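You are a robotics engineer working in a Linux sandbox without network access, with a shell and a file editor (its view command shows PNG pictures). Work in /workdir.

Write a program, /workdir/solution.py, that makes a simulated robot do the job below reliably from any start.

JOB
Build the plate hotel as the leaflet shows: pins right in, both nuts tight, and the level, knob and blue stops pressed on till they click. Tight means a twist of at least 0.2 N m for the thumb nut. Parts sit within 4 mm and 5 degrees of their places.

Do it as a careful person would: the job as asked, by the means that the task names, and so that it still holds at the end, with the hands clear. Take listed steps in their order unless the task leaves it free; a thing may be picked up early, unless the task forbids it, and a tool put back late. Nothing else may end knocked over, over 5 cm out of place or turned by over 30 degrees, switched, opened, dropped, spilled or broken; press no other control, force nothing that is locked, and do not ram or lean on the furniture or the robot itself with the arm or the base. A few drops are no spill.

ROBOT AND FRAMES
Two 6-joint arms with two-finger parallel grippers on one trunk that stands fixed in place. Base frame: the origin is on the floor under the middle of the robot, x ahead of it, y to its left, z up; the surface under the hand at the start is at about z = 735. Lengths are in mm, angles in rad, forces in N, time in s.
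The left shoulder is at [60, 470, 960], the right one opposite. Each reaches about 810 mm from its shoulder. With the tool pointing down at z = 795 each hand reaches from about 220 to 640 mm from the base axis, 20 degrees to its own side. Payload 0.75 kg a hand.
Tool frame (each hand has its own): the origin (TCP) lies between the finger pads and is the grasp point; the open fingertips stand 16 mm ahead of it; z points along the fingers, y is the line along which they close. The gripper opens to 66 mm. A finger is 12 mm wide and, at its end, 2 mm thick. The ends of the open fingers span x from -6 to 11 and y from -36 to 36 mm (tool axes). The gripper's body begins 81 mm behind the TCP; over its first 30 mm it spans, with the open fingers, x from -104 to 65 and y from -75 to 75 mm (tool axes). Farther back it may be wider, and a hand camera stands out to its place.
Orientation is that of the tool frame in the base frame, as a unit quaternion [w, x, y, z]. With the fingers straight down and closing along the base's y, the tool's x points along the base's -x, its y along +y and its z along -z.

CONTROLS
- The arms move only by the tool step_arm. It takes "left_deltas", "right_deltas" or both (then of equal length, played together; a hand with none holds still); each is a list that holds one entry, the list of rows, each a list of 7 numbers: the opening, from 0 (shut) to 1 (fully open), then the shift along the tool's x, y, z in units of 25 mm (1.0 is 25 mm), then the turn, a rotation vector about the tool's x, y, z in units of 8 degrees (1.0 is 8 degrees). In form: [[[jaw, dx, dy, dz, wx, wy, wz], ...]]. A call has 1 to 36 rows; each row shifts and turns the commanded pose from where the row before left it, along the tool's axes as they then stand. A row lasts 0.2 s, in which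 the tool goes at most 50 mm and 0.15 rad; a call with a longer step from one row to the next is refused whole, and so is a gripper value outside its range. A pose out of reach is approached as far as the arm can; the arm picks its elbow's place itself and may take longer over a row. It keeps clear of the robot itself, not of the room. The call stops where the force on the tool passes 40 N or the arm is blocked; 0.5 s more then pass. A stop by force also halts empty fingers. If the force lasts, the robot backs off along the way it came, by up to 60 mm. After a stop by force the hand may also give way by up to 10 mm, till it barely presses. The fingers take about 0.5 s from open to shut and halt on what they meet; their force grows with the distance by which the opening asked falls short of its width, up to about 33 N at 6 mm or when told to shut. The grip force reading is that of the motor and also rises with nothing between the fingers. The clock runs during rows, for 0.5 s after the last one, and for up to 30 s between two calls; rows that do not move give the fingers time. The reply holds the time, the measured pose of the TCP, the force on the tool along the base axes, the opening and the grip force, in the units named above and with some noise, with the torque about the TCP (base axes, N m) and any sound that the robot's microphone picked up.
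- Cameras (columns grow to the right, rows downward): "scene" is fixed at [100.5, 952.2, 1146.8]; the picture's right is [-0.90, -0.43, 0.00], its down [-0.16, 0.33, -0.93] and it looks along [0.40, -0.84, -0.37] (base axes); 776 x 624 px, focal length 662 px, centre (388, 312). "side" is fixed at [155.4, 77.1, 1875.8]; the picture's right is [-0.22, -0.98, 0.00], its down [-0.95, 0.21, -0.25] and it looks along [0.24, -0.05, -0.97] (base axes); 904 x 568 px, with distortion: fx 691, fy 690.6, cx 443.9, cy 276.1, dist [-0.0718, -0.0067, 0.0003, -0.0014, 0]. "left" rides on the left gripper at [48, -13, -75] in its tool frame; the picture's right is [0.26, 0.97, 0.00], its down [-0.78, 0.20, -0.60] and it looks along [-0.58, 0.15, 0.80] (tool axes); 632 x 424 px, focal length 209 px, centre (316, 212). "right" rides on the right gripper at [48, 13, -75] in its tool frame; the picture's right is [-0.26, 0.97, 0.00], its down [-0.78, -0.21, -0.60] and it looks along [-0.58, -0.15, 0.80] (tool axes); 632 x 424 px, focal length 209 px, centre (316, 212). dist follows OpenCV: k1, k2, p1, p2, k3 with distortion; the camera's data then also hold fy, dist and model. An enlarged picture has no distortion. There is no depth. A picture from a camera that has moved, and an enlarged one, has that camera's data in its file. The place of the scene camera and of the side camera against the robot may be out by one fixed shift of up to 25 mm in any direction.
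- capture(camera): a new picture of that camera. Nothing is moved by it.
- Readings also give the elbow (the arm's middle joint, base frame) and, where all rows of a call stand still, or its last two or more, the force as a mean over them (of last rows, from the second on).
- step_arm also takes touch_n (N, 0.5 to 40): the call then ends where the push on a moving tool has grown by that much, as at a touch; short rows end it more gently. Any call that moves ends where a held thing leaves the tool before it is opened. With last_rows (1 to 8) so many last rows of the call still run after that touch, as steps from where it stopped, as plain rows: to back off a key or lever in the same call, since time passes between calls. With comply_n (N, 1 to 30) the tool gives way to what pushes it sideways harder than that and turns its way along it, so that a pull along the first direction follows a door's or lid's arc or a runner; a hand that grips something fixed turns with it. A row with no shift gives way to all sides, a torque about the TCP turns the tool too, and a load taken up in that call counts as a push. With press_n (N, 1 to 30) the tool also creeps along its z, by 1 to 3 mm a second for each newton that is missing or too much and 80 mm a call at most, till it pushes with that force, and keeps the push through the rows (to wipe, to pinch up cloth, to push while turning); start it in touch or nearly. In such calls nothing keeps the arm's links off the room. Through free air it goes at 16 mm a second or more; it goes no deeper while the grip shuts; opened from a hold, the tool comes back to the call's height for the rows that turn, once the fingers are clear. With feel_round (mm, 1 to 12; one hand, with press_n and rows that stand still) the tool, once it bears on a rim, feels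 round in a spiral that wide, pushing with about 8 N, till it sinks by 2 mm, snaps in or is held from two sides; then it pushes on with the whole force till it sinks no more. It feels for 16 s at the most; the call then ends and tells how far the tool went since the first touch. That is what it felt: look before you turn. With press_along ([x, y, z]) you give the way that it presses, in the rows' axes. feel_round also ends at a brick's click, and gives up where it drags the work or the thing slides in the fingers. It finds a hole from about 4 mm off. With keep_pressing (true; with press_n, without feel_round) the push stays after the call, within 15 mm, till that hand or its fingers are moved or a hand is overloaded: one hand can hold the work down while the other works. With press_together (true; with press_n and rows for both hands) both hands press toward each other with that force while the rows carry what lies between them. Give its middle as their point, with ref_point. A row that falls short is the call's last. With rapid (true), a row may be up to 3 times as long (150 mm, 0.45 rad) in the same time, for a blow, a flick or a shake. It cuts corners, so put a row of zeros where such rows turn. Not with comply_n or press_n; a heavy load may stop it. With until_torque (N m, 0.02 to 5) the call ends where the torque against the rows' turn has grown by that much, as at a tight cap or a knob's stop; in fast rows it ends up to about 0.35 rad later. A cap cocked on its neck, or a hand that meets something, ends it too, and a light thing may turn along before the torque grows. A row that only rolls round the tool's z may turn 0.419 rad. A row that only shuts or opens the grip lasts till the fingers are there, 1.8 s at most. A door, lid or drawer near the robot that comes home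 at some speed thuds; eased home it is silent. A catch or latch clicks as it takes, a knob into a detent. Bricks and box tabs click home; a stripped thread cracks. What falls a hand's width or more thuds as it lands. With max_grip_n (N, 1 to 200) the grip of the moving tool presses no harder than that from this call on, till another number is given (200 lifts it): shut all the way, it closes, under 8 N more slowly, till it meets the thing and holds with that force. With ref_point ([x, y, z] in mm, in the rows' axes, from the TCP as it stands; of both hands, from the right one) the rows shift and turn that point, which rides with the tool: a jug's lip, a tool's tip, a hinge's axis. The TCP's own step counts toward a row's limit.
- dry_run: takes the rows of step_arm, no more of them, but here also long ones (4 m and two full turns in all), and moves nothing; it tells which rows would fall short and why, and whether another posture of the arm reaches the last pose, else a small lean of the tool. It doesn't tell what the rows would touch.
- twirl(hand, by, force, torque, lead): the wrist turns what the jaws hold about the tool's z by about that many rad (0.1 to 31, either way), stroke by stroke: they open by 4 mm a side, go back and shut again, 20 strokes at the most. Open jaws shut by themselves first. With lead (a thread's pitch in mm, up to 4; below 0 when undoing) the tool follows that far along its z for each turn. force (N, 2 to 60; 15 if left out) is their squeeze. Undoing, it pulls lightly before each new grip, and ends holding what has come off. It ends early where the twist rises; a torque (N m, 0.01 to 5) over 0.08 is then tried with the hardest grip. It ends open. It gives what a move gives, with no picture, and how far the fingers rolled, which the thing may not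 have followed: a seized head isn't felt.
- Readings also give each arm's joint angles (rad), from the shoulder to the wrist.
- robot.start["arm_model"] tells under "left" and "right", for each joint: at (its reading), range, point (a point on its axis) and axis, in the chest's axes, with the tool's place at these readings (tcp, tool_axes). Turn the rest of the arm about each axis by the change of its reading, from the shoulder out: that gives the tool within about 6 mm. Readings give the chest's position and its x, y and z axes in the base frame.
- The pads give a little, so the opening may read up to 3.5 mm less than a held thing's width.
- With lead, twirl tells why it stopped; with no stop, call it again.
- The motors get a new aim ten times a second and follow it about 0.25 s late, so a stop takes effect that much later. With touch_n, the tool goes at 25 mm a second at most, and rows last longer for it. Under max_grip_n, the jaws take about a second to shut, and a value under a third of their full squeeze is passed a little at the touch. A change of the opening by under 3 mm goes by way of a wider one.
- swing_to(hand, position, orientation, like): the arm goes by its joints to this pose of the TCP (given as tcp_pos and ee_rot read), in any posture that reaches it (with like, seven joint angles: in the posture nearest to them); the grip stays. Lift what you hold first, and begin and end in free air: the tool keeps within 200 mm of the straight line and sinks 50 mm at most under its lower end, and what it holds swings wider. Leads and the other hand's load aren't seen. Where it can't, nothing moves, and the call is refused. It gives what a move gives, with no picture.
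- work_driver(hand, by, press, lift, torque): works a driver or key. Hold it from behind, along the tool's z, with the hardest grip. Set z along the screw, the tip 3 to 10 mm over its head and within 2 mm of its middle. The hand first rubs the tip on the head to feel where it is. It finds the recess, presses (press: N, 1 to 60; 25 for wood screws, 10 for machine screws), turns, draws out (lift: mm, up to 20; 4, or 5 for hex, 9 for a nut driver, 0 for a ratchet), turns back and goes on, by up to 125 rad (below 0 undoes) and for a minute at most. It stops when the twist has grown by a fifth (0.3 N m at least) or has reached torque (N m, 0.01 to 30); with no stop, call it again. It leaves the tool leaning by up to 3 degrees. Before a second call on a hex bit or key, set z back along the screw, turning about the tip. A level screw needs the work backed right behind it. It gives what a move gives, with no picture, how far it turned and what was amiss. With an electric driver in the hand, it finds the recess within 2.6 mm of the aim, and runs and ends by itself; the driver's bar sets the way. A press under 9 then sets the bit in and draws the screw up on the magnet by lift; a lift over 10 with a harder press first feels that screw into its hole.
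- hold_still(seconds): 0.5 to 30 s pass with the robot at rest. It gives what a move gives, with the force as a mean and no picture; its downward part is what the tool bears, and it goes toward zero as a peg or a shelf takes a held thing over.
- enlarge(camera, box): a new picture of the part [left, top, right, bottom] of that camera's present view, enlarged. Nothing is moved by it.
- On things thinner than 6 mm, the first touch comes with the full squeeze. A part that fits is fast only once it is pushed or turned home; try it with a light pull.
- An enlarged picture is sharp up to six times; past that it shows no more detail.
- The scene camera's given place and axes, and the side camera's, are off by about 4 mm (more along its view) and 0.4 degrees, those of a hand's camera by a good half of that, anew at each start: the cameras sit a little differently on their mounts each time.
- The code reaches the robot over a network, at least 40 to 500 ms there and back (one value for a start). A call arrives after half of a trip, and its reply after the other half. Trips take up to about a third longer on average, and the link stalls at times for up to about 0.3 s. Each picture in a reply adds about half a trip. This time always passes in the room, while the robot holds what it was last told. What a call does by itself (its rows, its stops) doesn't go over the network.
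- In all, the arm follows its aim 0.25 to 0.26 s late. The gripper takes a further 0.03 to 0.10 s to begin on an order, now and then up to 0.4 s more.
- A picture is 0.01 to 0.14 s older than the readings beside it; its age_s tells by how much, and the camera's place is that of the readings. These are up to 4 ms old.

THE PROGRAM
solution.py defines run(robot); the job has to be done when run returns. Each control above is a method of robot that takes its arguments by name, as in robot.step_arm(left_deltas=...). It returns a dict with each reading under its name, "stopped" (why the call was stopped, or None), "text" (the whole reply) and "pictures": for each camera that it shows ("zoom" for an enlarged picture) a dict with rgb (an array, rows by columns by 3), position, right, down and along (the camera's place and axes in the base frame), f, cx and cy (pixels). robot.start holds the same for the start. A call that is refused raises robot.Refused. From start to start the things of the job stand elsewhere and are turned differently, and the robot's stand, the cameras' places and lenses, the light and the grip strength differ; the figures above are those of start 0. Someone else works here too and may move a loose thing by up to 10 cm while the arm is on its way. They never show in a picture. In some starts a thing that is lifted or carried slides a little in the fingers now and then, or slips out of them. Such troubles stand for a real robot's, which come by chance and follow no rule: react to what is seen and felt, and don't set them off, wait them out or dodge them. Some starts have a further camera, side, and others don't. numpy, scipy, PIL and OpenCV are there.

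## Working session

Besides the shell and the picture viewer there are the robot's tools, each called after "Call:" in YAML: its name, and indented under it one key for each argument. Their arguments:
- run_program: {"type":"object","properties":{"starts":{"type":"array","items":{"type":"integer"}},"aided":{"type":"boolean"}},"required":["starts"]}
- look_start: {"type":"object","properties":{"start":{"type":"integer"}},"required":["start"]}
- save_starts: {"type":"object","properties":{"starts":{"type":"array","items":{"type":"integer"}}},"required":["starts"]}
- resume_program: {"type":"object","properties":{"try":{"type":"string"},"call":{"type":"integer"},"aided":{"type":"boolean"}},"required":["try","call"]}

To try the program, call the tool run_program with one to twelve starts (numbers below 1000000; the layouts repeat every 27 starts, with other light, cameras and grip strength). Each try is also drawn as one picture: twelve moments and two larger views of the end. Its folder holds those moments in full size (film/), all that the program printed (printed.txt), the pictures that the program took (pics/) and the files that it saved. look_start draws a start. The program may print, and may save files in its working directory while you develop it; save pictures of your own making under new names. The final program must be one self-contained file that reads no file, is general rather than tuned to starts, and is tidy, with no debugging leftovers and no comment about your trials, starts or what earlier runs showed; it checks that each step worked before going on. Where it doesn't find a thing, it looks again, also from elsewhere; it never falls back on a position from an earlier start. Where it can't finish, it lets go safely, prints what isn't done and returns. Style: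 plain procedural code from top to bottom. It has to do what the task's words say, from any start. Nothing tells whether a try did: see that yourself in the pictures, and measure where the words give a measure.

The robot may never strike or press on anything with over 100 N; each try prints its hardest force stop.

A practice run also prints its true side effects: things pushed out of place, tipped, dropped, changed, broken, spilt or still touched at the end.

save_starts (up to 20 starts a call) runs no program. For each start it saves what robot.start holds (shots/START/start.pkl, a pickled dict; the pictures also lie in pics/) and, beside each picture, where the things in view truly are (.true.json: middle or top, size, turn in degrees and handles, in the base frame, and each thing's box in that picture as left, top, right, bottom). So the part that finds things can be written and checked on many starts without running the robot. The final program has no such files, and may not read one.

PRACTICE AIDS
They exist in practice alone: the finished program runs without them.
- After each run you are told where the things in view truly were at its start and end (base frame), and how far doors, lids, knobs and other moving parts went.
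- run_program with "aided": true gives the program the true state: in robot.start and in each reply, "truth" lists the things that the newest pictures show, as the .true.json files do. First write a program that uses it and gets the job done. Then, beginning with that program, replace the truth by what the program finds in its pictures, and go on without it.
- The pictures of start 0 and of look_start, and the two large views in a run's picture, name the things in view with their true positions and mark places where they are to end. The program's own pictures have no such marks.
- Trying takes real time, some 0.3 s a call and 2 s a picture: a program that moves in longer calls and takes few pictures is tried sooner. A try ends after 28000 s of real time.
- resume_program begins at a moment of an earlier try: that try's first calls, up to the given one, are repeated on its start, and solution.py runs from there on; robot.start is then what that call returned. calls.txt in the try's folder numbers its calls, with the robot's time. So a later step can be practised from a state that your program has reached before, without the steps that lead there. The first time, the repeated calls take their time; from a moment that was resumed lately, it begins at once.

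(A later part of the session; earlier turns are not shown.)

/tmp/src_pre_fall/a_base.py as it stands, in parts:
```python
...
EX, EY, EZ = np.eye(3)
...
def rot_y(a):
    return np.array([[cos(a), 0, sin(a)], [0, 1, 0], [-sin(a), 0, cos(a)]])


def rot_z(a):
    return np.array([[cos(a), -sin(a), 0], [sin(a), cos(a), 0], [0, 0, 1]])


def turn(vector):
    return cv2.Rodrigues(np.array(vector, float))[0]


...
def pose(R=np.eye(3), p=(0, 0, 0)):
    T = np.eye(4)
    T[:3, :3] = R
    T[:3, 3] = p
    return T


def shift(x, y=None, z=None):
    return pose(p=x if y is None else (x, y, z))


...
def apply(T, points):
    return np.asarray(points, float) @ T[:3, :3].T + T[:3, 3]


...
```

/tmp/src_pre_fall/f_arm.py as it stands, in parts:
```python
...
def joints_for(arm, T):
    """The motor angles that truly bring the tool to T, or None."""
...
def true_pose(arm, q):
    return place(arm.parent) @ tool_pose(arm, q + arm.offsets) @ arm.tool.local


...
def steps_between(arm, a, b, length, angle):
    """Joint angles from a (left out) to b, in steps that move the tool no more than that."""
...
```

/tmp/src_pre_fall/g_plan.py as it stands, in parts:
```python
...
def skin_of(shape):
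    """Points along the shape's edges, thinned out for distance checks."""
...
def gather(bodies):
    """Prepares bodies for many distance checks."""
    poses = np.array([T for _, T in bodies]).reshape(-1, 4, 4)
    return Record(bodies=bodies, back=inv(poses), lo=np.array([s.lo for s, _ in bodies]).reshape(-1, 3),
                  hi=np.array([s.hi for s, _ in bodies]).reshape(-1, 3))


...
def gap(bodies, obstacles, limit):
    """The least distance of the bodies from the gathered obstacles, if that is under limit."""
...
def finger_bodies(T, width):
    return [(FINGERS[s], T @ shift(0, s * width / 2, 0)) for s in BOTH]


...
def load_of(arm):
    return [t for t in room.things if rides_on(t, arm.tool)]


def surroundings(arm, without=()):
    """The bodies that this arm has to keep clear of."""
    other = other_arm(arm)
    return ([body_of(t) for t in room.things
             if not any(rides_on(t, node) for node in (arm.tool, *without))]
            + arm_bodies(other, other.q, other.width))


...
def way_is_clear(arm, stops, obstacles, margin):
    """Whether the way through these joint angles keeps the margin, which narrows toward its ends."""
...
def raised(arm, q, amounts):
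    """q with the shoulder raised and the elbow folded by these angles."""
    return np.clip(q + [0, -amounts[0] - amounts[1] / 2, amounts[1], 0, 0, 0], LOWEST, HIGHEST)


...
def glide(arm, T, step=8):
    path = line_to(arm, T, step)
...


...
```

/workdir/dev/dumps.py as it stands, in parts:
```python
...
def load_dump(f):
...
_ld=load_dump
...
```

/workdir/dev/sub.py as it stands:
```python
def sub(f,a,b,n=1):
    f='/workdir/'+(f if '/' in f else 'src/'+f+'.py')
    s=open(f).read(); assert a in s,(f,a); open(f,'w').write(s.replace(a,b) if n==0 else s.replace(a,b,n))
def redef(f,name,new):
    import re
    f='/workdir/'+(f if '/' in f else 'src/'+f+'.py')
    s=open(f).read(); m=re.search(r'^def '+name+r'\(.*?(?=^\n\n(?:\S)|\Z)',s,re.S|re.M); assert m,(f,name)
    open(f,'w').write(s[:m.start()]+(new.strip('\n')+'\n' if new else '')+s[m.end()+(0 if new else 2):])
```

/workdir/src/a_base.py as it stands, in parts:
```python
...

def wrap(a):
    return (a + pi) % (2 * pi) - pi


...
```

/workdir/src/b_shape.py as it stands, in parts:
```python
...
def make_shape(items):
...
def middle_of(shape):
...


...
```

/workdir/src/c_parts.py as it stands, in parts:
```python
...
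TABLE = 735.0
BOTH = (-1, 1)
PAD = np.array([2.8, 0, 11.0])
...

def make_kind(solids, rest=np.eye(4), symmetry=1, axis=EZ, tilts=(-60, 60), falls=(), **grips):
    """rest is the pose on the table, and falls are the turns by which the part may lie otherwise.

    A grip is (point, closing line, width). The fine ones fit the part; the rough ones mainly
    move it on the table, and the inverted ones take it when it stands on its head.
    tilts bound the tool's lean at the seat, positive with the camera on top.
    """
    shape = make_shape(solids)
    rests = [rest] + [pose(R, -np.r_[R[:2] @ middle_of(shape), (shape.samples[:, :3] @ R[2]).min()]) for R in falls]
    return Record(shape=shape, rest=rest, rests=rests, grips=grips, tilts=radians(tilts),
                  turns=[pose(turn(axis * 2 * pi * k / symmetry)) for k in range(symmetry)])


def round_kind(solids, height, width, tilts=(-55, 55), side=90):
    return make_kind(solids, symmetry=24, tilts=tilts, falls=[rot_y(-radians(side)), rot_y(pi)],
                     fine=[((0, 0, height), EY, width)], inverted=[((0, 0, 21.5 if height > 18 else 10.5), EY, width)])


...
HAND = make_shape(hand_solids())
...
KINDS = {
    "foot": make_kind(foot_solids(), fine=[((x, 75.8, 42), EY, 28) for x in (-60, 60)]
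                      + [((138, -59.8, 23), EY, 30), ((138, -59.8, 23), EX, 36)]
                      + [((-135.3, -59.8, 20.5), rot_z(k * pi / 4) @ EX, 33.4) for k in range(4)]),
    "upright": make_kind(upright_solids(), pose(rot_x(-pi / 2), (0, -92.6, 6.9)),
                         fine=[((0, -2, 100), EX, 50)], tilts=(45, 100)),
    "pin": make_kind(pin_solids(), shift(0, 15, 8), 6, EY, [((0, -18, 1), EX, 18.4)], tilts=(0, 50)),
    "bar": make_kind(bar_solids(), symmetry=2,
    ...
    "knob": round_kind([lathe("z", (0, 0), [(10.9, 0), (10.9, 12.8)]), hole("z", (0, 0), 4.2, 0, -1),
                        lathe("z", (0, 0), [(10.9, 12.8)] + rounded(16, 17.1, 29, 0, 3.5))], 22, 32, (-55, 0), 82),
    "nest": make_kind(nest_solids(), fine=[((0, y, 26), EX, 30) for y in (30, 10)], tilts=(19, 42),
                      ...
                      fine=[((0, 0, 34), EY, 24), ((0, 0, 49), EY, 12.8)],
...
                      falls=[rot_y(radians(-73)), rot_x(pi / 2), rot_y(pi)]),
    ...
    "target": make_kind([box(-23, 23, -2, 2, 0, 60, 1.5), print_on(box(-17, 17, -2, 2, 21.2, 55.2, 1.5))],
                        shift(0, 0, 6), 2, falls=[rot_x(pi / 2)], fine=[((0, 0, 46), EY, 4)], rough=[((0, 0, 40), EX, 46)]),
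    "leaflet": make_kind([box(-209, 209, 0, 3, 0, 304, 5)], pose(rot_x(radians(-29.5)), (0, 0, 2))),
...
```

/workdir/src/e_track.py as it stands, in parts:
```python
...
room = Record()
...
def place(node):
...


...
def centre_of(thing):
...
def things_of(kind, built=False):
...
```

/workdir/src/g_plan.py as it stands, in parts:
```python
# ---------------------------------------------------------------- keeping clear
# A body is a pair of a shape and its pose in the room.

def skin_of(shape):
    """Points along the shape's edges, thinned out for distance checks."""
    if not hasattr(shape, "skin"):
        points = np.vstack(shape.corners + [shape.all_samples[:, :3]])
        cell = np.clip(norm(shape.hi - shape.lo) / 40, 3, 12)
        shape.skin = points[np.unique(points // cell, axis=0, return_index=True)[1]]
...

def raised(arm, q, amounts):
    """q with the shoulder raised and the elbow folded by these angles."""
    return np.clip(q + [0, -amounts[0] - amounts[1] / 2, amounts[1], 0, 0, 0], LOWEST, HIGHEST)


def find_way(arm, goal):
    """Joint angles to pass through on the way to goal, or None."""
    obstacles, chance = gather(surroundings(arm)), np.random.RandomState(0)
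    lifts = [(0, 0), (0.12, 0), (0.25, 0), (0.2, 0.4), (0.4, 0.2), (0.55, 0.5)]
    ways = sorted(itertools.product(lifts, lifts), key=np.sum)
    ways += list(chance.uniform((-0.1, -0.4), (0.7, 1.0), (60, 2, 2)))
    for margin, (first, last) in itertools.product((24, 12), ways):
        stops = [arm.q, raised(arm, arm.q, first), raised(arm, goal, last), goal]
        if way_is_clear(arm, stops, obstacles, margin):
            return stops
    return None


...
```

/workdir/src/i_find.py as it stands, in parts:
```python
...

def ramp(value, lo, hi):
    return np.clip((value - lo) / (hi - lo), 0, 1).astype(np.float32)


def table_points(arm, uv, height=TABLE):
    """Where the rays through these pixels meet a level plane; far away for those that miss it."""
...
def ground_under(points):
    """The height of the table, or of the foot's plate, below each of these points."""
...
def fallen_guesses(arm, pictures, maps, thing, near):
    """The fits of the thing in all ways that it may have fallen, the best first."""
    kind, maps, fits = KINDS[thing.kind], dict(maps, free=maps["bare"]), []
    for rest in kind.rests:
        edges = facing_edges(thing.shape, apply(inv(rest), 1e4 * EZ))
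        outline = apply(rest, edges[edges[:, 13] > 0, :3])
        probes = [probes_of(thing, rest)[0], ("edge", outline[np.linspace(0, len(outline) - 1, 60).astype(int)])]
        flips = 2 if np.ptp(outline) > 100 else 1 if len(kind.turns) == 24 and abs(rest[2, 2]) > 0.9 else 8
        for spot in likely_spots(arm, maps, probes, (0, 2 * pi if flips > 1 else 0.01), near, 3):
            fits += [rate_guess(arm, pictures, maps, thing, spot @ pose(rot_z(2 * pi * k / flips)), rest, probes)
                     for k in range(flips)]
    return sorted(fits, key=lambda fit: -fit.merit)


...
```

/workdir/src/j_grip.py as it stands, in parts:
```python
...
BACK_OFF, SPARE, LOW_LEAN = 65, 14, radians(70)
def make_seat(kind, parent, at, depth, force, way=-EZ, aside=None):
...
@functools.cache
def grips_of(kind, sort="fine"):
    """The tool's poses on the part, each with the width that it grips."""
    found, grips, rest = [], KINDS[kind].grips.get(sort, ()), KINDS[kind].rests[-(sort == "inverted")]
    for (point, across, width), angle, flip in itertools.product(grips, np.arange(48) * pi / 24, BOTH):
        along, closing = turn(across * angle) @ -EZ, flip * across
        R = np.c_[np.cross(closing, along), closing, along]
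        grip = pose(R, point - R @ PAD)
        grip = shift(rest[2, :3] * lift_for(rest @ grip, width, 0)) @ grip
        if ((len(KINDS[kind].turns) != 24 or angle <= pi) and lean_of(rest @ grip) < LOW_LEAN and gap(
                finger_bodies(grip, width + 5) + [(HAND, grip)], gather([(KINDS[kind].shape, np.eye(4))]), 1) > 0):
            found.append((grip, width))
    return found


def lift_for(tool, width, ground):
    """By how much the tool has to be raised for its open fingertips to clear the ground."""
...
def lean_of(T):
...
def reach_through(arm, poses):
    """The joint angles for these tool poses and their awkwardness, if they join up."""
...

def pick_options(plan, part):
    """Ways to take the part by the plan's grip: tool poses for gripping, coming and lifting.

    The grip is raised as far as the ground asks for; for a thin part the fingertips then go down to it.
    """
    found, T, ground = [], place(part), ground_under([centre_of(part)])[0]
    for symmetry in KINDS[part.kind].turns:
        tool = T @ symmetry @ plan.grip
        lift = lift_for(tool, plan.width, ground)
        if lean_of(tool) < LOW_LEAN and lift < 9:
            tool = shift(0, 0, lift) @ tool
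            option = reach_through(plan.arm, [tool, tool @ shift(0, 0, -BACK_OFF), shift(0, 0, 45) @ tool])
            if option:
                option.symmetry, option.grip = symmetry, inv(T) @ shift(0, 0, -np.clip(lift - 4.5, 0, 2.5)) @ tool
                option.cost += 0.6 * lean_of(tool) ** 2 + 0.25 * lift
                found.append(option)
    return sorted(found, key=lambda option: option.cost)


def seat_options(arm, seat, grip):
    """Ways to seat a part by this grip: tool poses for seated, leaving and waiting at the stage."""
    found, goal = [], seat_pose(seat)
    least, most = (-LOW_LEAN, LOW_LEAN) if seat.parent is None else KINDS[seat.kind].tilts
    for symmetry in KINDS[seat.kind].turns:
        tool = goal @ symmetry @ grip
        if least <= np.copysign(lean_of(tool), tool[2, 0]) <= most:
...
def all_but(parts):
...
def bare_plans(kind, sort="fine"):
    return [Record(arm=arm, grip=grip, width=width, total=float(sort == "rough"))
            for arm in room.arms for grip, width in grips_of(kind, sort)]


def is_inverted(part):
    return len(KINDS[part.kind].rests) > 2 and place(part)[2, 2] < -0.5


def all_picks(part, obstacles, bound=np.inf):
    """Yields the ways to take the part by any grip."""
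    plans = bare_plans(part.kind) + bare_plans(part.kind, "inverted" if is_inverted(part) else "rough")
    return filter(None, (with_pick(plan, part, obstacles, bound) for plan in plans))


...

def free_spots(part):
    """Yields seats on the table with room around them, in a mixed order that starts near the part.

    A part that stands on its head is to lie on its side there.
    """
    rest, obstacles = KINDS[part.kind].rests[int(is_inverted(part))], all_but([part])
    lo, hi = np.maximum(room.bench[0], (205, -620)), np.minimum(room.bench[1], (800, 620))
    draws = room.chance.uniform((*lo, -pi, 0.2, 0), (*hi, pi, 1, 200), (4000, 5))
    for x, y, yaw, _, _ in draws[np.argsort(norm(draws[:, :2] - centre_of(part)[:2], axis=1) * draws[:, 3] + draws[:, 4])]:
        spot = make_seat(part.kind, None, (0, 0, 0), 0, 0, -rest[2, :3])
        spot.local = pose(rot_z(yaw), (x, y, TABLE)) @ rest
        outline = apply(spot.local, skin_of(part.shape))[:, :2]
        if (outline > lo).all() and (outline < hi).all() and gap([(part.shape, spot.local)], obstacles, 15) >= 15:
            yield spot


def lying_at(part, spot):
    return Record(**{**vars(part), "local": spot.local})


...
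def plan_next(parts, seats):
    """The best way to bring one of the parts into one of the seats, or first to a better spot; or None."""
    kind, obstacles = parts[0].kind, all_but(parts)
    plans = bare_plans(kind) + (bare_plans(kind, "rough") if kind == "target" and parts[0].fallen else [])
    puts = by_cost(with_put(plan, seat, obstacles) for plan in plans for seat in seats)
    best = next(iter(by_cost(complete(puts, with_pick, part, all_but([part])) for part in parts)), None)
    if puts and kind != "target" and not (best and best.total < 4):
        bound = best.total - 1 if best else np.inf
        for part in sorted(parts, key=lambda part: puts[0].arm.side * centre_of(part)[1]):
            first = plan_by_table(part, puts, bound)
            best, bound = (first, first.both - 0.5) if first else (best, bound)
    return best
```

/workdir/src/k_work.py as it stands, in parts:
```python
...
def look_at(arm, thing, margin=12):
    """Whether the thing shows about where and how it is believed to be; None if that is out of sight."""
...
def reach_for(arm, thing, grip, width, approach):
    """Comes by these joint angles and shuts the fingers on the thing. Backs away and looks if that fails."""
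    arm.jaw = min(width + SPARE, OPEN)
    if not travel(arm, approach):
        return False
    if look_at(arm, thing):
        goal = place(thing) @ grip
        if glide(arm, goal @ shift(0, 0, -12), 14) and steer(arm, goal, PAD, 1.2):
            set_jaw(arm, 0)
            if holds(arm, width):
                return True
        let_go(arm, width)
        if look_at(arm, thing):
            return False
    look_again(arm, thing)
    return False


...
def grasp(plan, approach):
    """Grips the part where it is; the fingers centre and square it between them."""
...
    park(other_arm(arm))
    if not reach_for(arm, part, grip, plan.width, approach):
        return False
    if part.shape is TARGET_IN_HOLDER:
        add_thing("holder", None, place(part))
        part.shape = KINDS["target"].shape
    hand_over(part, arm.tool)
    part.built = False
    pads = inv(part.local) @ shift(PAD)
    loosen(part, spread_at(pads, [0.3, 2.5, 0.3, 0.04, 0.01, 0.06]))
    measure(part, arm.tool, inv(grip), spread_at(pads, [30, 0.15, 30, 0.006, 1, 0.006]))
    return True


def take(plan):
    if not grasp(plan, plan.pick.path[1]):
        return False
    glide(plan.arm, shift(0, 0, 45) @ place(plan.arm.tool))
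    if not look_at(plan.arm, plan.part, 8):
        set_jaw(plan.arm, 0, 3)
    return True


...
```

```bash
cd /workdir && sed -i 's/6, EY, \[((0, -18, 1), EX, 18.4)\]/6, EY, fine=[((0, -18, 1), EX, 18.4)]/' src/c_parts.py && export OMP_NUM_THREADS=1 && (timeout 550 python dev/t_fall2.py stop,level,target > /tmp/o1 2>&1 & timeout 550 python dev/t_fall2.py nut,knob,post,pin,bar > /tmp/o2 2>&1; wait); cat /tmp/o1 /tmp/o2| cut -c1-250
```

```text
stop 0 [ 719. -204.  744.] tilt 2: None 1s || 
stop 1 [361.  24. 758.] tilt 0: None 2s || 
stop 2 [ 719. -205.  744.] tilt 91: None 1s || 
stop 3 [480.  42. 758.] tilt 87: None 1s || 
stop 4 [482.  42. 758.] tilt 89: None 1s || 
stop 5 [647. 104. 744.] tilt 1: left -> seat [367.  29. 898.] | pick lean 38 c 0.7+1.3 | put lean 38 c 0.1+0.9 | total 3.2 1s || 
stop 6 [482.  42. 758.] tilt 90: None 1s || 
stop 7 [467. -18. 758.] tilt 0: None 2s || 
stop 8 [ 591. -315.  743.] tilt 0: right -> seat [356. -96. 828.] | pick lean 0 c 0.0+0.0 | put lean 0 c 0.0+0.4 | total 0.7 1s || 
stop 9 [465. -18. 758.] tilt 0: None 2s || 
stop 10 [356. -95. 758.] tilt 0: None 1s || 
stop 11 [387.   8. 758.] tilt 88: None 1s || 
stop 12 [467. -14. 758.] tilt 90: None 1s || 
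stop 13 [386.   7. 758.] tilt 91: None 1s || 
stop 14 [ 670. -232.  744.] tilt 1: right -> seat [372. -90. 899.] | pick lean 24 c 0.1+0.0 | put lean 23 c 0.0+0.8 | total 1.2 1s || 
stop 15 [582. 296. 743.] tilt 0: left -> seat [356.  27. 828.] | pick lean 0 c 0.0+0.0 | put lean 0 c 0.0+0.4 | total 0.7 1s || 
stop 17 [350.  26. 758.] tilt 0: None 2s || 
stop 18 [309. -87. 744.] tilt 88: None 1s || 
stop 19 [ 508. -113.  758.] tilt 85: None 1s || 
stop 20 [384. -14. 758.] tilt 87: None 1s || 
stop 21 [621. 168. 744.] tilt 2: left -> seat [364.  27. 899.] | pick lean 24 c 0.1+0.0 | put lean 23 c 0.0+0.8 | total 1.1 1s || 
stop 22 [ 617. -196.  744.] tilt 1: right -> seat [364. -93. 899.] | pick lean 16 c 0.2+0.0 | put lean 15 c 0.0+0.7 | total 1.1 1s || 
level 1 [348. 135. 744.] tilt 9: left -> seat [400. 104. 748.] | pick lean 36 c 0.4+0.2 | put lean 45 c 0.1+1.2 | total 2.0 0s || 
level 2 [514. 445. 744.] tilt 1: left -> seat [391.  98. 748.] | pick lean 37 c 0.3+0.0 | put lean 38 c 0.1+1.2 | total 1.7 0s || 
level 3 [636. 369. 744.] tilt 0: left -> seat [409. 104. 749.] | pick lean 38 c 0.3+0.0 | put lean 38 c 0.2+0.9 | total 1.7 0s || 
level 4 [374. 122. 761.] tilt 92: left -> seat [391. 102. 749.] | pick lean 41 c 1.0+1.3 | put lean 53 c 0.1+0.9 | total 3.3 0s || 
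level 5 [555. 477. 747.] tilt 93: left -> seat [397. 102. 749.] | pick lean 43 c 1.2+0.8 | put lean 53 c 0.1+0.9 | total 3.1 0s || 
target 0 [ 315. -222.  768.] tilt 1: right -> seat [ 396. -168.  793.] | pick lean 8 c 0.0+0.0 | put lean 7 c 0.0+0.0 | total 0.1 0s || 
target 1 [ 545. -458.  737.] tilt 90: None 0s || 
target 2 [ 288. -253.  770.] tilt 10: right -> seat [ 387. -175.  793.] | pick lean 13 c 0.4+0.0 | put lean 7 c 0.0+0.0 | total 0.4 0s || 
target 3 [ 195. -171.  738.] tilt 89: None 0s || 
target 4 [ 359. -270.  771.] tilt 3: right -> seat [ 388. -171.  793.] | pick lean 8 c 0.0+0.0 | put lean 7 c 0.0+0.0 | total 0.1 0s || 
nut 0 [624. 110. 744.] tilt 179: None 4s || 
nut 1 [ 669. -192.  744.] tilt 1: right -> seat [530. -92. 951.] | pick lean 31 c 0.2+0.0 | put lean 30 c 0.0+0.0 | total 1.0 0s || 
nut 2 [603.  39. 747.] tilt 92: None 0s || 
nut 3 [ 785. -175.  744.] tilt 1: None 0s || 
nut 4 [582. 178. 744.] tilt 0: left -> seat [526.  23. 951.] | pick lean 30 c 0.2+0.0 | put lean 30 c 0.1+0.0 | total 1.1 0s || 
nut 5 [ 723. -158.  744.] tilt 178: None 0s || 
nut 6 [639. 166. 744.] tilt 0: left -> seat [543.  25. 951.] | pick lean 38 c 0.4+0.0 | put lean 38 c 0.0+0.0 | total 1.2 0s || 
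nut 7 [ 429. -144.  758.] tilt 2: right -> seat [541. -95. 951.] | pick lean 22 c 0.4+0.5 | put lean 23 c 0.0+0.0 | total 1.7 0s || 
nut 8 [607.  48. 744.] tilt 180: None 0s || 
nut 9 [609.  50. 743.] tilt 179: None 0s || 
nut 10 [615.  98. 743.] tilt 180: None 4s || 
nut 11 [615.  99. 743.] tilt 178: None 2s || 
knob 0 [655. 110. 748.] tilt 1: left -> table [634. 179. 735.] | pick lean 38 c 0.6+1.4 | put lean 38 c 0.1+0.0 | total 2.0 0s || left -> seat [531. -32. 944.] | pick lean 45 c 0.5+0.0 | put lean 45 c 0.1+0.0 | total 0.6 0s || 
knob 2 [399.  40. 763.] tilt 85: right -> seat [525. -37. 944.] | pick lean 33 c 0.3+0.0 | put lean 53 c 0.1+0.0 | total 0.5 0s || 
knob 3 [530. 356. 750.] tilt 179: None 7s || 
knob 4 [572. 361. 748.] tilt 0: left -> seat [524. -35. 944.] | pick lean 45 c 0.5+0.0 | put lean 45 c 0.0+0.0 | total 0.6 0s || 
knob 5 [608. 211. 749.] tilt 179: None 6s || 
post 0 [ 400. -424.  762.] tilt 1: right -> seat [ 396. -168.  749.] | pick lean 38 c 0.5+0.0 | put lean 37 c 0.1+0.0 | total 0.8 0s || 
post 1 [ 564. -402.  754.] tilt 73: right -> seat [ 397. -169.  749.] | pick lean 21 c 0.8+0.0 | put lean 52 c 0.1+0.0 | total 1.0 0s || 
post 2 [ 333. -367.  762.] tilt 178: None 7s || 
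post 3 [ 537. -297.  754.] tilt 83: right -> seat [ 404. -169.  749.] | pick lean 27 c 0.2+0.9 | put lean 60 c 0.4+0.0 | total 1.7 0s || 
post 4 [ 361. -272.  759.] tilt 2: right -> seat [ 388. -171.  749.] | pick lean 30 c 0.3+0.0 | put lean 30 c 0.1+0.0 | total 0.5 0s || 
post 5 [ 210. -157.  747.] tilt 88: None 1s || 
pin 0 [339.  91. 739.] tilt 3: None 0s || 
pin 1 [ 591. -339.  741.] tilt 2: right -> table [ 638. -354.  743.] | pick lean 2 c 0.2+0.0 | put lean 0 c 0.0+0.0 | total 0.3 0s || right -> seat [517. -92. 769.] | pick lean 38 c 0.3+0.1 | put lean 38 c 0.1+1.0 | total 1.7 0s || 
pin 2 [ 290. -141.  742.] tilt 2: right -> table [ 384. -494.  743.] | pick lean 7 c 0.2+0.4 | put lean 8 c 0.7+0.0 | total 1.3 0s || right -> seat [519. -90. 769.] | pick lean 38 c 0.3+0.2 | put lean 38 c 0.1+1.0 | total 1.8 0s || 
pin 3 [296. 120. 741.] tilt 1: left -> table [276. 159. 743.] | pick lean 1 c 0.2+0.0 | put lean 0 c 0.0+0.0 | total 0.3 0s || right -> seat [519. -90. 769.] | pick lean 38 c 0.5+1.0 | put lean 38 c 0.1+1.0 | total 2.8 0s || 
pin 4 [363. 302. 741.] tilt 1: left -> table [450. 215. 743.] | pick lean 8 c 0.4+0.0 | put lean 8 c 0.0+0.0 | total 0.4 0s || left -> seat [512.  23. 769.] | pick lean 38 c 0.3+0.1 | put lean 38 c 0.1+1.0 | total 1.7 0s || 
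pin 5 [ 344. -333.  741.] tilt 2: right -> table [ 399. -356.  743.] | pick lean 2 c 0.3+0.0 | put lean 0 c 0.0+0.3 | total 0.6 0s || right -> seat [511. -97. 769.] | pick lean 38 c 0.3+0.1 | put lean 38 c 0.1+1.0 | total 1.7 0s || 
pin 6 [294.  99. 741.] tilt 1: left -> table [265.  66. 743.] | pick lean 8 c 0.3+0.0 | put lean 8 c 0.0+0.2 | total 0.5 0s || left -> seat [529.  25. 769.] | pick lean 38 c 0.3+0.5 | put lean 38 c 0.1+1.0 | total 2.1 0s || 
pin 8 [405. 151. 745.] tilt 15: left -> table [429. 339. 743.] | pick lean 14 c 0.7+0.0 | put lean 8 c 0.0+0.0 | total 0.7 0s || left -> seat [511.  25. 769.] | pick lean 38 c 0.3+0.1 | put lean 38 c 0.1+1.0 | total 1.7 0s || 
pin 9 [ 466. -216.  743.] tilt 7: None 0s || 
pin 10 [383. 182. 741.] tilt 2: left -> table [486. 422. 743.] | pick lean 22 c 0.7+1.2 | put lean 22 c 0.1+0.0 | total 2.1 0s || left -> seat [519.  27. 769.] | pick lean 38 c 0.4+0.6 | put lean 38 c 0.1+1.0 | total 2.2 0s || 
pin 11 [ 298. -154.  741.] tilt 0: right -> table [ 639. -385.  743.] | pick lean 0 c 0.1+0.0 | put lean 0 c 0.1+0.0 | total 0.3 0s || right -> seat [519. -92. 769.] | pick lean 38 c 0.4+0.1 | put lean 38 c 0.1+1.0 | total 1.8 0s || 
bar 0 [366.  50. 759.] tilt 2: right -> seat [531. -31. 934.] | pick lean 38 c 0.8+1.2 | put lean 37 c 0.2+0.0 | total 3.8 0s || 
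bar 1 [281. -33. 746.] tilt 1: right -> table [ 509. -300.  735.] | pick lean 1 c 0.0+0.0 | put lean 0 c 0.0+0.0 | total 0.0 1s || right -> seat [533. -30. 934.] | pick lean 38 c 0.4+0.1 | put lean 37 c 0.1+0.0 | total 2.2 0s || 
bar 2 [381.  -2. 759.] tilt 1: right -> seat [525. -37. 934.] | pick lean 39 c 0.8+1.3 | put lean 37 c 0.3+0.0 | total 4.0 1s || 
bar 3 [ 474. -319.  737.] tilt 2: right -> table [ 509. -357.  735.] | pick lean 2 c 0.0+0.0 | put lean 0 c 0.0+0.0 | total 1.0 1s || right -> seat [542. -35. 934.] | pick lean 38 c 0.3+0.0 | put lean 37 c 0.2+0.0 | total 2.2 0s || 
bar 4 [262. -50. 747.] tilt 0: right -> seat [524. -35. 934.] | pick lean 45 c 0.7+1.1 | put lean 45 c 0.1+0.0 | total 3.5 0s || 
bar 5 [268. -17. 746.] tilt 0: right -> seat [533. -32. 934.] | pick lean 37 c 0.4+0.0 | put lean 37 c 0.3+0.0 | total 2.3 0s || 
```

```bash
cd /workdir && cat > /tmp/e.py <<'E'
exec(open('/workdir/dev/sub.py').read())
redef('c_parts','make_kind','''
def make_kind(solids, rest=np.eye(4), symmetry=1, axis=EZ, tilts=(-60, 60), falls=(), **grips):
    """rest is the pose on the table, and falls are the turns by which the part may lie otherwise.

    A grip is (point, closing line, width). The fine ones fit the part; the rough ones move it
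    on the table, and the spare ones do so when it has fallen.
    tilts bound the tool's lean at the seat, positive with the camera on top.
    """
    shape = make_shape(solids)
    return Record(shape=shape, rest=rest, falls=[laid_down(shape, R) for R in falls], grips=grips, tilts=radians(tilts),
                  turns=[pose(turn(axis * 2 * pi * k / symmetry)) for k in range(symmetry)])
''')
sub('c_parts','def make_kind(','''def laid_down(shape, R):
    """The pose in which the shape, turned by R, touches the table."""
    return pose(R, -np.r_[R[:2] @ middle_of(shape), (shape.samples[:, :3] @ R[2]).min()])


def make_kind(''')
redef('c_parts','round_kind','''
def round_kind(solids, height, width, tilts=(-55, 55), length=18, side=90):
    return make_kind(solids, symmetry=24, tilts=tilts, falls=[rot_y(-radians(side)), rot_y(pi)],
                     fine=[((0, 0, height), EY, width)],
                     spare=[((0, 0, length - 7.5), EY, width), ((0, 0, length / 2), EZ, length)])
''')
sub('c_parts','22, 32, (-55, 0), 82)','22, 32, (-55, 0), 29, 82)')
sub('c_parts','''rough=[((0, 0, 50), EX, 53.2), ((0, 0, 22), EX, 30)], inverted=[((0, 0, 26), EY, 24)],''','''rough=[((0, 0, 50), EX, 53.2)], spare=[((0, 0, 22), EX, 30), ((0, 0, 26), EY, 24)],''')
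sub('c_parts','''fine=[((0, -18, 1), EX, 18.4)], tilts=(0, 50)),''','''(0, 50),
                     fine=[((0, -18, 1), EX, 18.4)], spare=[((0, -0.5, 0), EY, 59), ((0, 15, 0), EX, 5.8)]),''')
sub('c_parts','rough=[((0, 0, 40), EX, 46)]','spare=[((0, 0, 40), EX, 46)]')
sub('i_find','for rest in kind.rests:','for rest in [kind.rest] + kind.falls:')
redef('j_grip','grips_of','''
def grips_of(kind, sort="fine"):
    """The tool's poses on the part, each with the width that it grips."""
    found, rest, is_round = [], KINDS[kind].rest, len(KINDS[kind].turns) == 24
    for point, across, width in KINDS[kind].grips.get(sort, ()):
        for angle, flip in itertools.product(np.arange(1 if across[2] else 25 if is_round else 48) * pi / 24, BOTH):
            along, closing = turn(across * angle) @ (EX if across[2] else -EZ), flip * across
            R = np.c_[np.cross(closing, along), closing, along]
            grip = pose(R, point - R @ PAD)
            grip = grip if sort == "spare" else shift(rest[2, :3] * lift_for(rest @ grip, width, 0)) @ grip
            if (sort == "spare" or lean_of(rest @ grip) < LOW_LEAN) and gap(
                    finger_bodies(grip, width + 5) + [(HAND, grip)], gather([(KINDS[kind].shape, np.eye(4))]), 1) > 0:
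                found.append((grip, width))
    return found
''')
redef('j_grip','pick_options','''
def pick_options(plan, part):
    """Ways to take the part by the plan's grip: tool poses for gripping, coming and lifting.

    The grip is raised as far as the ground asks for; for a thin part the fingertips then go down to it.
    A small fallen part may be gripped askew, since it turns between the fingers, and is drawn out backward.
    """
    found, T, ground = [], place(part), ground_under([centre_of(part)])[0]
    skews = (0, -0.4, 0.4) if part.fallen and len(KINDS[part.kind].turns) > 2 and not is_upright(part) else (0,)
    for symmetry, skew in itertools.product(KINDS[part.kind].turns, skews):
        square = T @ symmetry @ plan.grip
        lift = lift_for(square, plan.width, ground)
        if lean_of(square) < LOW_LEAN and lift < 9:
            pads = shift(apply(square, PAD))
            tool = pads @ pose(rot_z(skew), lift * EZ) @ inv(pads) @ square
            back = tool @ shift(0, 0, -BACK_OFF)
            option = reach_through(plan.arm, [tool, back, back if part.fallen else shift(0, 0, 45) @ tool])
            if option:
                dip = shift(0, 0, -np.clip(lift - 4.5, 0, 2.5))
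                option.symmetry, option.grip = symmetry, inv(T) @ dip @ tool
                option.squared = inv(T) @ dip @ shift(0, 0, lift) @ square
                option.cost += 0.6 * lean_of(tool) ** 2 + 0.25 * lift + 2 * abs(skew)
                found.append(option)
    return sorted(found, key=lambda option: option.cost)
''')
redef('j_grip','is_inverted','''
def is_upright(part):
    return not KINDS[part.kind].falls or place(part)[2, 2] > 0.7
''')
sub('j_grip','total=float(sort == "rough")','total=float(sort != "fine")')
sub('j_grip','bare_plans(part.kind, "inverted" if is_inverted(part) else "rough")','bare_plans(part.kind, "rough") + bare_plans(part.kind, "spare") * part.fallen')
redef('j_grip','free_spots','''
def free_spots(part):
    """Yields seats on the table with room around them, in a mixed order that starts near the part.

    A part that has tipped over may also be laid there nearly on its side, and the target flat.
    """
    kind, obstacles = KINDS[part.kind], all_but([part])
    tipped = kind.falls if part.kind == "target" else [kind.rest, laid_down(part.shape, rot_y(radians(-97.5)))]
    lo, hi = np.maximum(room.bench[0], (205, -620)), np.minimum(room.bench[1], (800, 620))
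    draws = room.chance.uniform((*lo, -pi, 0.2, 0), (*hi, pi, 1, 200), (4000, 5))
    draws = draws[np.argsort(norm(draws[:, :2] - centre_of(part)[:2], axis=1) * draws[:, 3] + draws[:, 4])]
    for (x, y, yaw, _, _), rest in zip(draws, itertools.cycle([kind.rest] if is_upright(part) else tipped)):
        spot = make_seat(part.kind, None, (0, 0, 0), 0, 0, -rest[2, :3])
        spot.local = pose(rot_z(yaw), (x, y, TABLE)) @ rest
        outline = apply(spot.local, skin_of(part.shape))[:, :2]
        if (outline > lo).all() and (outline < hi).all() and gap([(part.shape, spot.local)], obstacles, 15) >= 15:
            yield spot
''')
sub('j_grip','"local": spot.local})','"local": spot.local, "fallen": False})')
sub('j_grip','''(bare_plans(kind, "rough") if kind == "target" and parts[0].fallen else [])''','''bare_plans(kind, "spare") * (kind == "target" and not is_upright(parts[0]))''')
sub('j_grip','''if puts and kind != "target" and not''','''if puts and not (kind == "target" and is_upright(parts[0])) and not''')
sub('k_work','''    arm, part, grip = plan.arm, plan.part, plan.pick.grip
''','''    arm, part, grip = plan.arm, plan.part, plan.pick.squared
''')
sub('k_work','if not reach_for(arm, part, grip, plan.width, approach):','if not reach_for(arm, part, plan.pick.grip, plan.width, approach):')
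sub('k_work','''    part.built = False
    pads =''','''    part.built, part.local = False, part.local @ plan.pick.grip @ inv(grip)
    pads =''')
sub('k_work','''    glide(plan.arm, shift(0, 0, 45) @ place(plan.arm.tool))''','''    glide(plan.arm, shift(plan.pick.poses[2][:3, 3] - plan.pick.poses[0][:3, 3]) @ place(plan.arm.tool))''')
sub('k_work','''    if look_at(arm, thing):
        goal =''','''    seen = look_at(arm, thing)
    if seen or (seen is None and thing.fallen):
        goal =''')
redef('g_plan','find_way','''
def drop_risk(arm, a, b):
    """How bad it would be if the load fell between these joint angles: from high up, onto the foot or behind it."""
    points = [true_pose(arm, q)[:3, 3] for q in steps_between(arm, a, b, 40, 0.135)]
    x, y, z = apply(inv(place(things_of("foot")[0])), points).T
    return (0.5 + z / 120 + ramp(np.abs(x), 210, 130) * (2 * ramp(y, -170, -100) + 3 * ramp(y, 0, 70))).sum()


def ways_with_load(arm, goal):
    """Pairs of joint angles to pass through; first those that keep the load low and come to the goal from the front."""
    firsts = [np.r_[raised(arm.q, lift)[:3], q[3:]] for lift in LIFTS[:4] for q in (arm.q, goal)]
    lasts = [joints_for(arm, shift(x, -arm.side * y, z) @ true_pose(arm, goal)) for x, y, z in GATES]
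    lasts = [q for q in lasts if q is not None and np.abs(q - goal).max() < 1] + [raised(goal, lift) for lift in LIFTS]
    before, after = [drop_risk(arm, arm.q, q) for q in firsts], [drop_risk(arm, q, goal) for q in lasts]
    ways = [(a + drop_risk(arm, first, last) + b, first, last)
            for (a, first), (b, last) in itertools.product(zip(before, firsts), zip(after, lasts))]
    return [way[1:] for way in sorted(ways, key=lambda way: way[0])]


def find_way(arm, goal):
    """Joint angles to pass through on the way to goal, or None."""
    obstacles, chance = gather(surroundings(arm)), np.random.RandomState(0)
    lifts = sorted(itertools.product(LIFTS, LIFTS), key=np.sum) + list(chance.uniform((-0.1, -0.4), (0.7, 1), (60, 2, 2)))
    ways = ways_with_load(arm, goal) if load_of(arm) and things_of("foot") else []
    ways += [(raised(arm.q, first), raised(goal, last)) for first, last in lifts]
    for margin, way in itertools.product((24, 12), ways):
        if way_is_clear(arm, [arm.q, *way, goal], obstacles, margin):
            return [arm.q, *way, goal]
    return None
''')
sub('g_plan','def raised(arm, q, amounts):','def raised(q, amounts):')
sub('g_plan','''# A body is a pair of a shape and its pose in the room.
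''','''# A body is a pair of a shape and its pose in the room.

LIFTS = [(0, 0), (0.12, 0), (0.25, 0), (0.2, 0.4), (0.4, 0.2), (0.55, 0.5)]
GATES = [(-80, 0, 10), (-80, 70, 10), (-80, 150, 10), (-80, 150, -50), (0, 140, 10), (-140, 60, -40),
         (-140, 150, -100), (-70, 220, -110)]

''')
redef('i_find','ramp','')
sub('a_base','def wrap(a):','''def ramp(value, lo, hi):
    return np.clip((value - lo) / (hi - lo), 0, 1).astype(np.float32)


def wrap(a):''')
E
python /tmp/e.py; grep -n "wrap(" src/* | head -3;  export OMP_NUM_THREADS=1 && (timeout 550 python dev/t_fall2.py stop,level,target > /tmp/o1 2>&1 & timeout 550 python dev/t_fall2.py nut,knob,post,pin > /tmp/o2 2>&1; wait); cat /tmp/o1 /tmp/o2| cut -c1-250 | grep -v "tilt [012]: [a-z]* -> seat"
```

```text
src/a_base.py:85:def wrap(a):
stop 0 [ 719. -204.  744.] tilt 2: None 1s || 
stop 1 [361.  24. 758.] tilt 0: None 3s || 
stop 2 [ 719. -205.  744.] tilt 91: right -> table [ 421. -505.  746.] | pick lean 36 c 2.3+0.4 | put lean 30 c 0.3+0.0 | total 4.0 4s || right -> seat [364. -90. 899.] | pick lean 47 c 1.6+0.6 | put lean 52 c 0.1+0.8 | total 3.4 1s || 
stop 3 [480.  42. 758.] tilt 87: None 2s || 
stop 4 [482.  42. 758.] tilt 89: left -> table [242.  16. 735.] | pick lean 53 c 2.7+2.1 | put lean 38 c 0.1+1.0 | total 5.9 2s || right -> seat [365. -91. 828.] | pick lean 8 c 0.0+0.0 | put lean 8 c 0.0+0.6 | total 0.9 1s || 
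stop 6 [482.  42. 758.] tilt 90: None 1s || 
stop 7 [467. -18. 758.] tilt 0: None 2s || 
stop 9 [465. -18. 758.] tilt 0: None 2s || 
stop 10 [356. -95. 758.] tilt 0: None 2s || 
stop 11 [387.   8. 758.] tilt 88: None 3s || 
stop 12 [467. -14. 758.] tilt 90: None 1s || 
stop 13 [386.   7. 758.] tilt 91: None 2s || 
stop 17 [350.  26. 758.] tilt 0: None 3s || 
stop 18 [309. -87. 744.] tilt 88: None 2s || 
stop 19 [ 508. -113.  758.] tilt 85: None 2s || 
stop 20 [384. -14. 758.] tilt 87: None 2s || 
level 1 [348. 135. 744.] tilt 9: left -> seat [400. 104. 748.] | pick lean 36 c 0.4+0.2 | put lean 45 c 0.1+1.2 | total 2.0 0s || 
level 4 [374. 122. 761.] tilt 92: left -> seat [391. 102. 749.] | pick lean 41 c 1.0+1.3 | put lean 53 c 0.1+0.9 | total 3.3 0s || 
level 5 [555. 477. 747.] tilt 93: left -> seat [397. 102. 749.] | pick lean 41 c 1.2+0.5 | put lean 53 c 0.1+0.9 | total 2.7 0s || 
target 1 [ 545. -458.  737.] tilt 90: None 1s || 
target 2 [ 288. -253.  770.] tilt 10: right -> seat [ 387. -175.  793.] | pick lean 13 c 0.4+0.0 | put lean 7 c 0.0+0.0 | total 0.4 0s || 
target 3 [ 195. -171.  738.] tilt 89: None 0s || 
target 4 [ 359. -270.  771.] tilt 3: right -> seat [ 388. -171.  793.] | pick lean 8 c 0.0+0.0 | put lean 7 c 0.0+0.0 | total 0.1 0s || 
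nut 0 [624. 110. 744.] tilt 179: None 8s || 
nut 2 [603.  39. 747.] tilt 92: None 0s || 
nut 3 [ 785. -175.  744.] tilt 1: None 0s || 
nut 5 [ 723. -158.  744.] tilt 178: None 0s || 
nut 8 [607.  48. 744.] tilt 180: None 0s || 
nut 9 [609.  50. 743.] tilt 179: None 0s || 
nut 10 [615.  98. 743.] tilt 180: None 8s || 
nut 11 [615.  99. 743.] tilt 178: None 4s || 
knob 0 [655. 110. 748.] tilt 1: left -> table [634. 179. 735.] | pick lean 38 c 0.6+1.4 | put lean 38 c 0.1+0.0 | total 2.0 1s || left -> seat [531. -32. 944.] | pick lean 45 c 0.5+0.0 | put lean 45 c 0.1+0.0 | total 0.6 0s || 
knob 2 [399.  40. 763.] tilt 85: right -> seat [525. -37. 944.] | pick lean 33 c 0.3+0.0 | put lean 53 c 0.1+0.0 | total 0.5 0s || 
knob 3 [530. 356. 750.] tilt 179: left -> table [544. 337. 754.] | pick lean 37 c 0.6+0.0 | put lean 45 c 0.1+0.0 | total 1.7 1s || left -> seat [542. -35. 944.] | pick lean 45 c 0.5+1.0 | put lean 53 c 0.3+0.0 | total 1.9 0s || 
knob 5 [608. 211. 749.] tilt 179: left -> table [477. 403. 754.] | pick lean 37 c 1.1+0.0 | put lean 47 c 0.1+0.3 | total 2.4 1s || left -> seat [533. -32. 944.] | pick lean 45 c 0.5+1.0 | put lean 53 c 0.1+0.0 | total 1.7 0s || 
post 1 [ 564. -402.  754.] tilt 73: right -> seat [ 397. -169.  749.] | pick lean 21 c 0.8+0.0 | put lean 52 c 0.1+0.0 | total 1.0 1s || 
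post 2 [ 333. -367.  762.] tilt 178: right -> table [ 399. -376.  769.] | pick lean 37 c 0.3+0.0 | put lean 45 c 0.1+0.0 | total 1.3 1s || right -> seat [ 387. -174.  749.] | pick lean 38 c 0.4+0.0 | put lean 60 c 0.2+0.0 | total 0.8 1s || 
post 3 [ 537. -297.  754.] tilt 83: right -> seat [ 404. -169.  749.] | pick lean 27 c 0.2+0.9 | put lean 60 c 0.4+0.0 | total 1.7 0s || 
post 5 [ 210. -157.  747.] tilt 88: right -> table [ 261. -411.  769.] | pick lean 39 c 0.4+0.0 | put lean 30 c 0.2+0.3 | total 1.9 1s || right -> seat [ 397. -171.  749.] | pick lean 38 c 0.3+0.3 | put lean 60 c 0.2+0.0 | total 1.0 0s || 
pin 0 [339.  91. 739.] tilt 3: left -> table [506. 239. 743.] | pick lean 12 c 1.3+0.7 | put lean 15 c 0.0+0.0 | total 3.1 1s || left -> seat [518.  28. 769.] | pick lean 38 c 0.5+0.7 | put lean 38 c 0.1+1.0 | total 2.5 0s || 
pin 1 [ 591. -339.  741.] tilt 2: right -> table [ 638. -354.  743.] | pick lean 2 c 0.2+0.0 | put lean 0 c 0.0+0.0 | total 0.3 0s || right -> seat [517. -92. 769.] | pick lean 38 c 0.3+0.1 | put lean 38 c 0.1+1.0 | total 1.7 0s || 
pin 2 [ 290. -141.  742.] tilt 2: right -> table [ 384. -494.  743.] | pick lean 7 c 0.2+0.4 | put lean 8 c 0.7+0.0 | total 1.3 1s || right -> seat [519. -90. 769.] | pick lean 38 c 0.3+0.2 | put lean 38 c 0.1+1.0 | total 1.8 0s || 
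pin 3 [296. 120. 741.] tilt 1: left -> table [276. 159. 743.] | pick lean 1 c 0.2+0.0 | put lean 0 c 0.0+0.0 | total 0.3 0s || right -> seat [519. -90. 769.] | pick lean 38 c 0.5+1.0 | put lean 38 c 0.1+1.0 | total 2.8 0s || 
pin 4 [363. 302. 741.] tilt 1: left -> table [450. 215. 743.] | pick lean 8 c 0.4+0.0 | put lean 8 c 0.0+0.0 | total 0.4 0s || left -> seat [512.  23. 769.] | pick lean 38 c 0.3+0.1 | put lean 38 c 0.1+1.0 | total 1.7 0s || 
pin 5 [ 344. -333.  741.] tilt 2: right -> table [ 399. -356.  743.] | pick lean 2 c 0.3+0.0 | put lean 0 c 0.0+0.3 | total 0.6 0s || right -> seat [511. -97. 769.] | pick lean 38 c 0.3+0.1 | put lean 38 c 0.1+1.0 | total 1.7 0s || 
pin 6 [294.  99. 741.] tilt 1: left -> table [265.  66. 743.] | pick lean 8 c 0.3+0.0 | put lean 8 c 0.0+0.2 | total 0.5 1s || left -> seat [529.  25. 769.] | pick lean 38 c 0.3+0.5 | put lean 38 c 0.1+1.0 | total 2.1 0s || 
pin 8 [405. 151. 745.] tilt 15: left -> table [429. 339. 743.] | pick lean 14 c 0.7+0.0 | put lean 8 c 0.0+0.0 | total 0.7 0s || left -> seat [511.  25. 769.] | pick lean 38 c 0.3+0.1 | put lean 38 c 0.1+1.0 | total 1.7 0s || 
pin 9 [ 466. -216.  743.] tilt 7: right -> table [ 492. -280.  743.] | pick lean 7 c 1.1+0.6 | put lean 0 c 0.0+0.0 | total 2.6 0s || right -> seat [510. -95. 769.] | pick lean 38 c 0.5+0.8 | put lean 38 c 0.1+1.0 | total 2.6 0s || 
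pin 10 [383. 182. 741.] tilt 2: left -> table [486. 422. 743.] | pick lean 22 c 0.7+1.2 | put lean 22 c 0.1+0.0 | total 2.1 0s || left -> seat [519.  27. 769.] | pick lean 38 c 0.4+0.6 | put lean 38 c 0.1+1.0 | total 2.2 0s || 
pin 11 [ 298. -154.  741.] tilt 0: right -> table [ 639. -385.  743.] | pick lean 0 c 0.1+0.0 | put lean 0 c 0.1+0.0 | total 0.3 0s || right -> seat [519. -92. 769.] | pick lean 38 c 0.4+0.1 | put lean 38 c 0.1+1.0 | total 1.8 0s || 
```

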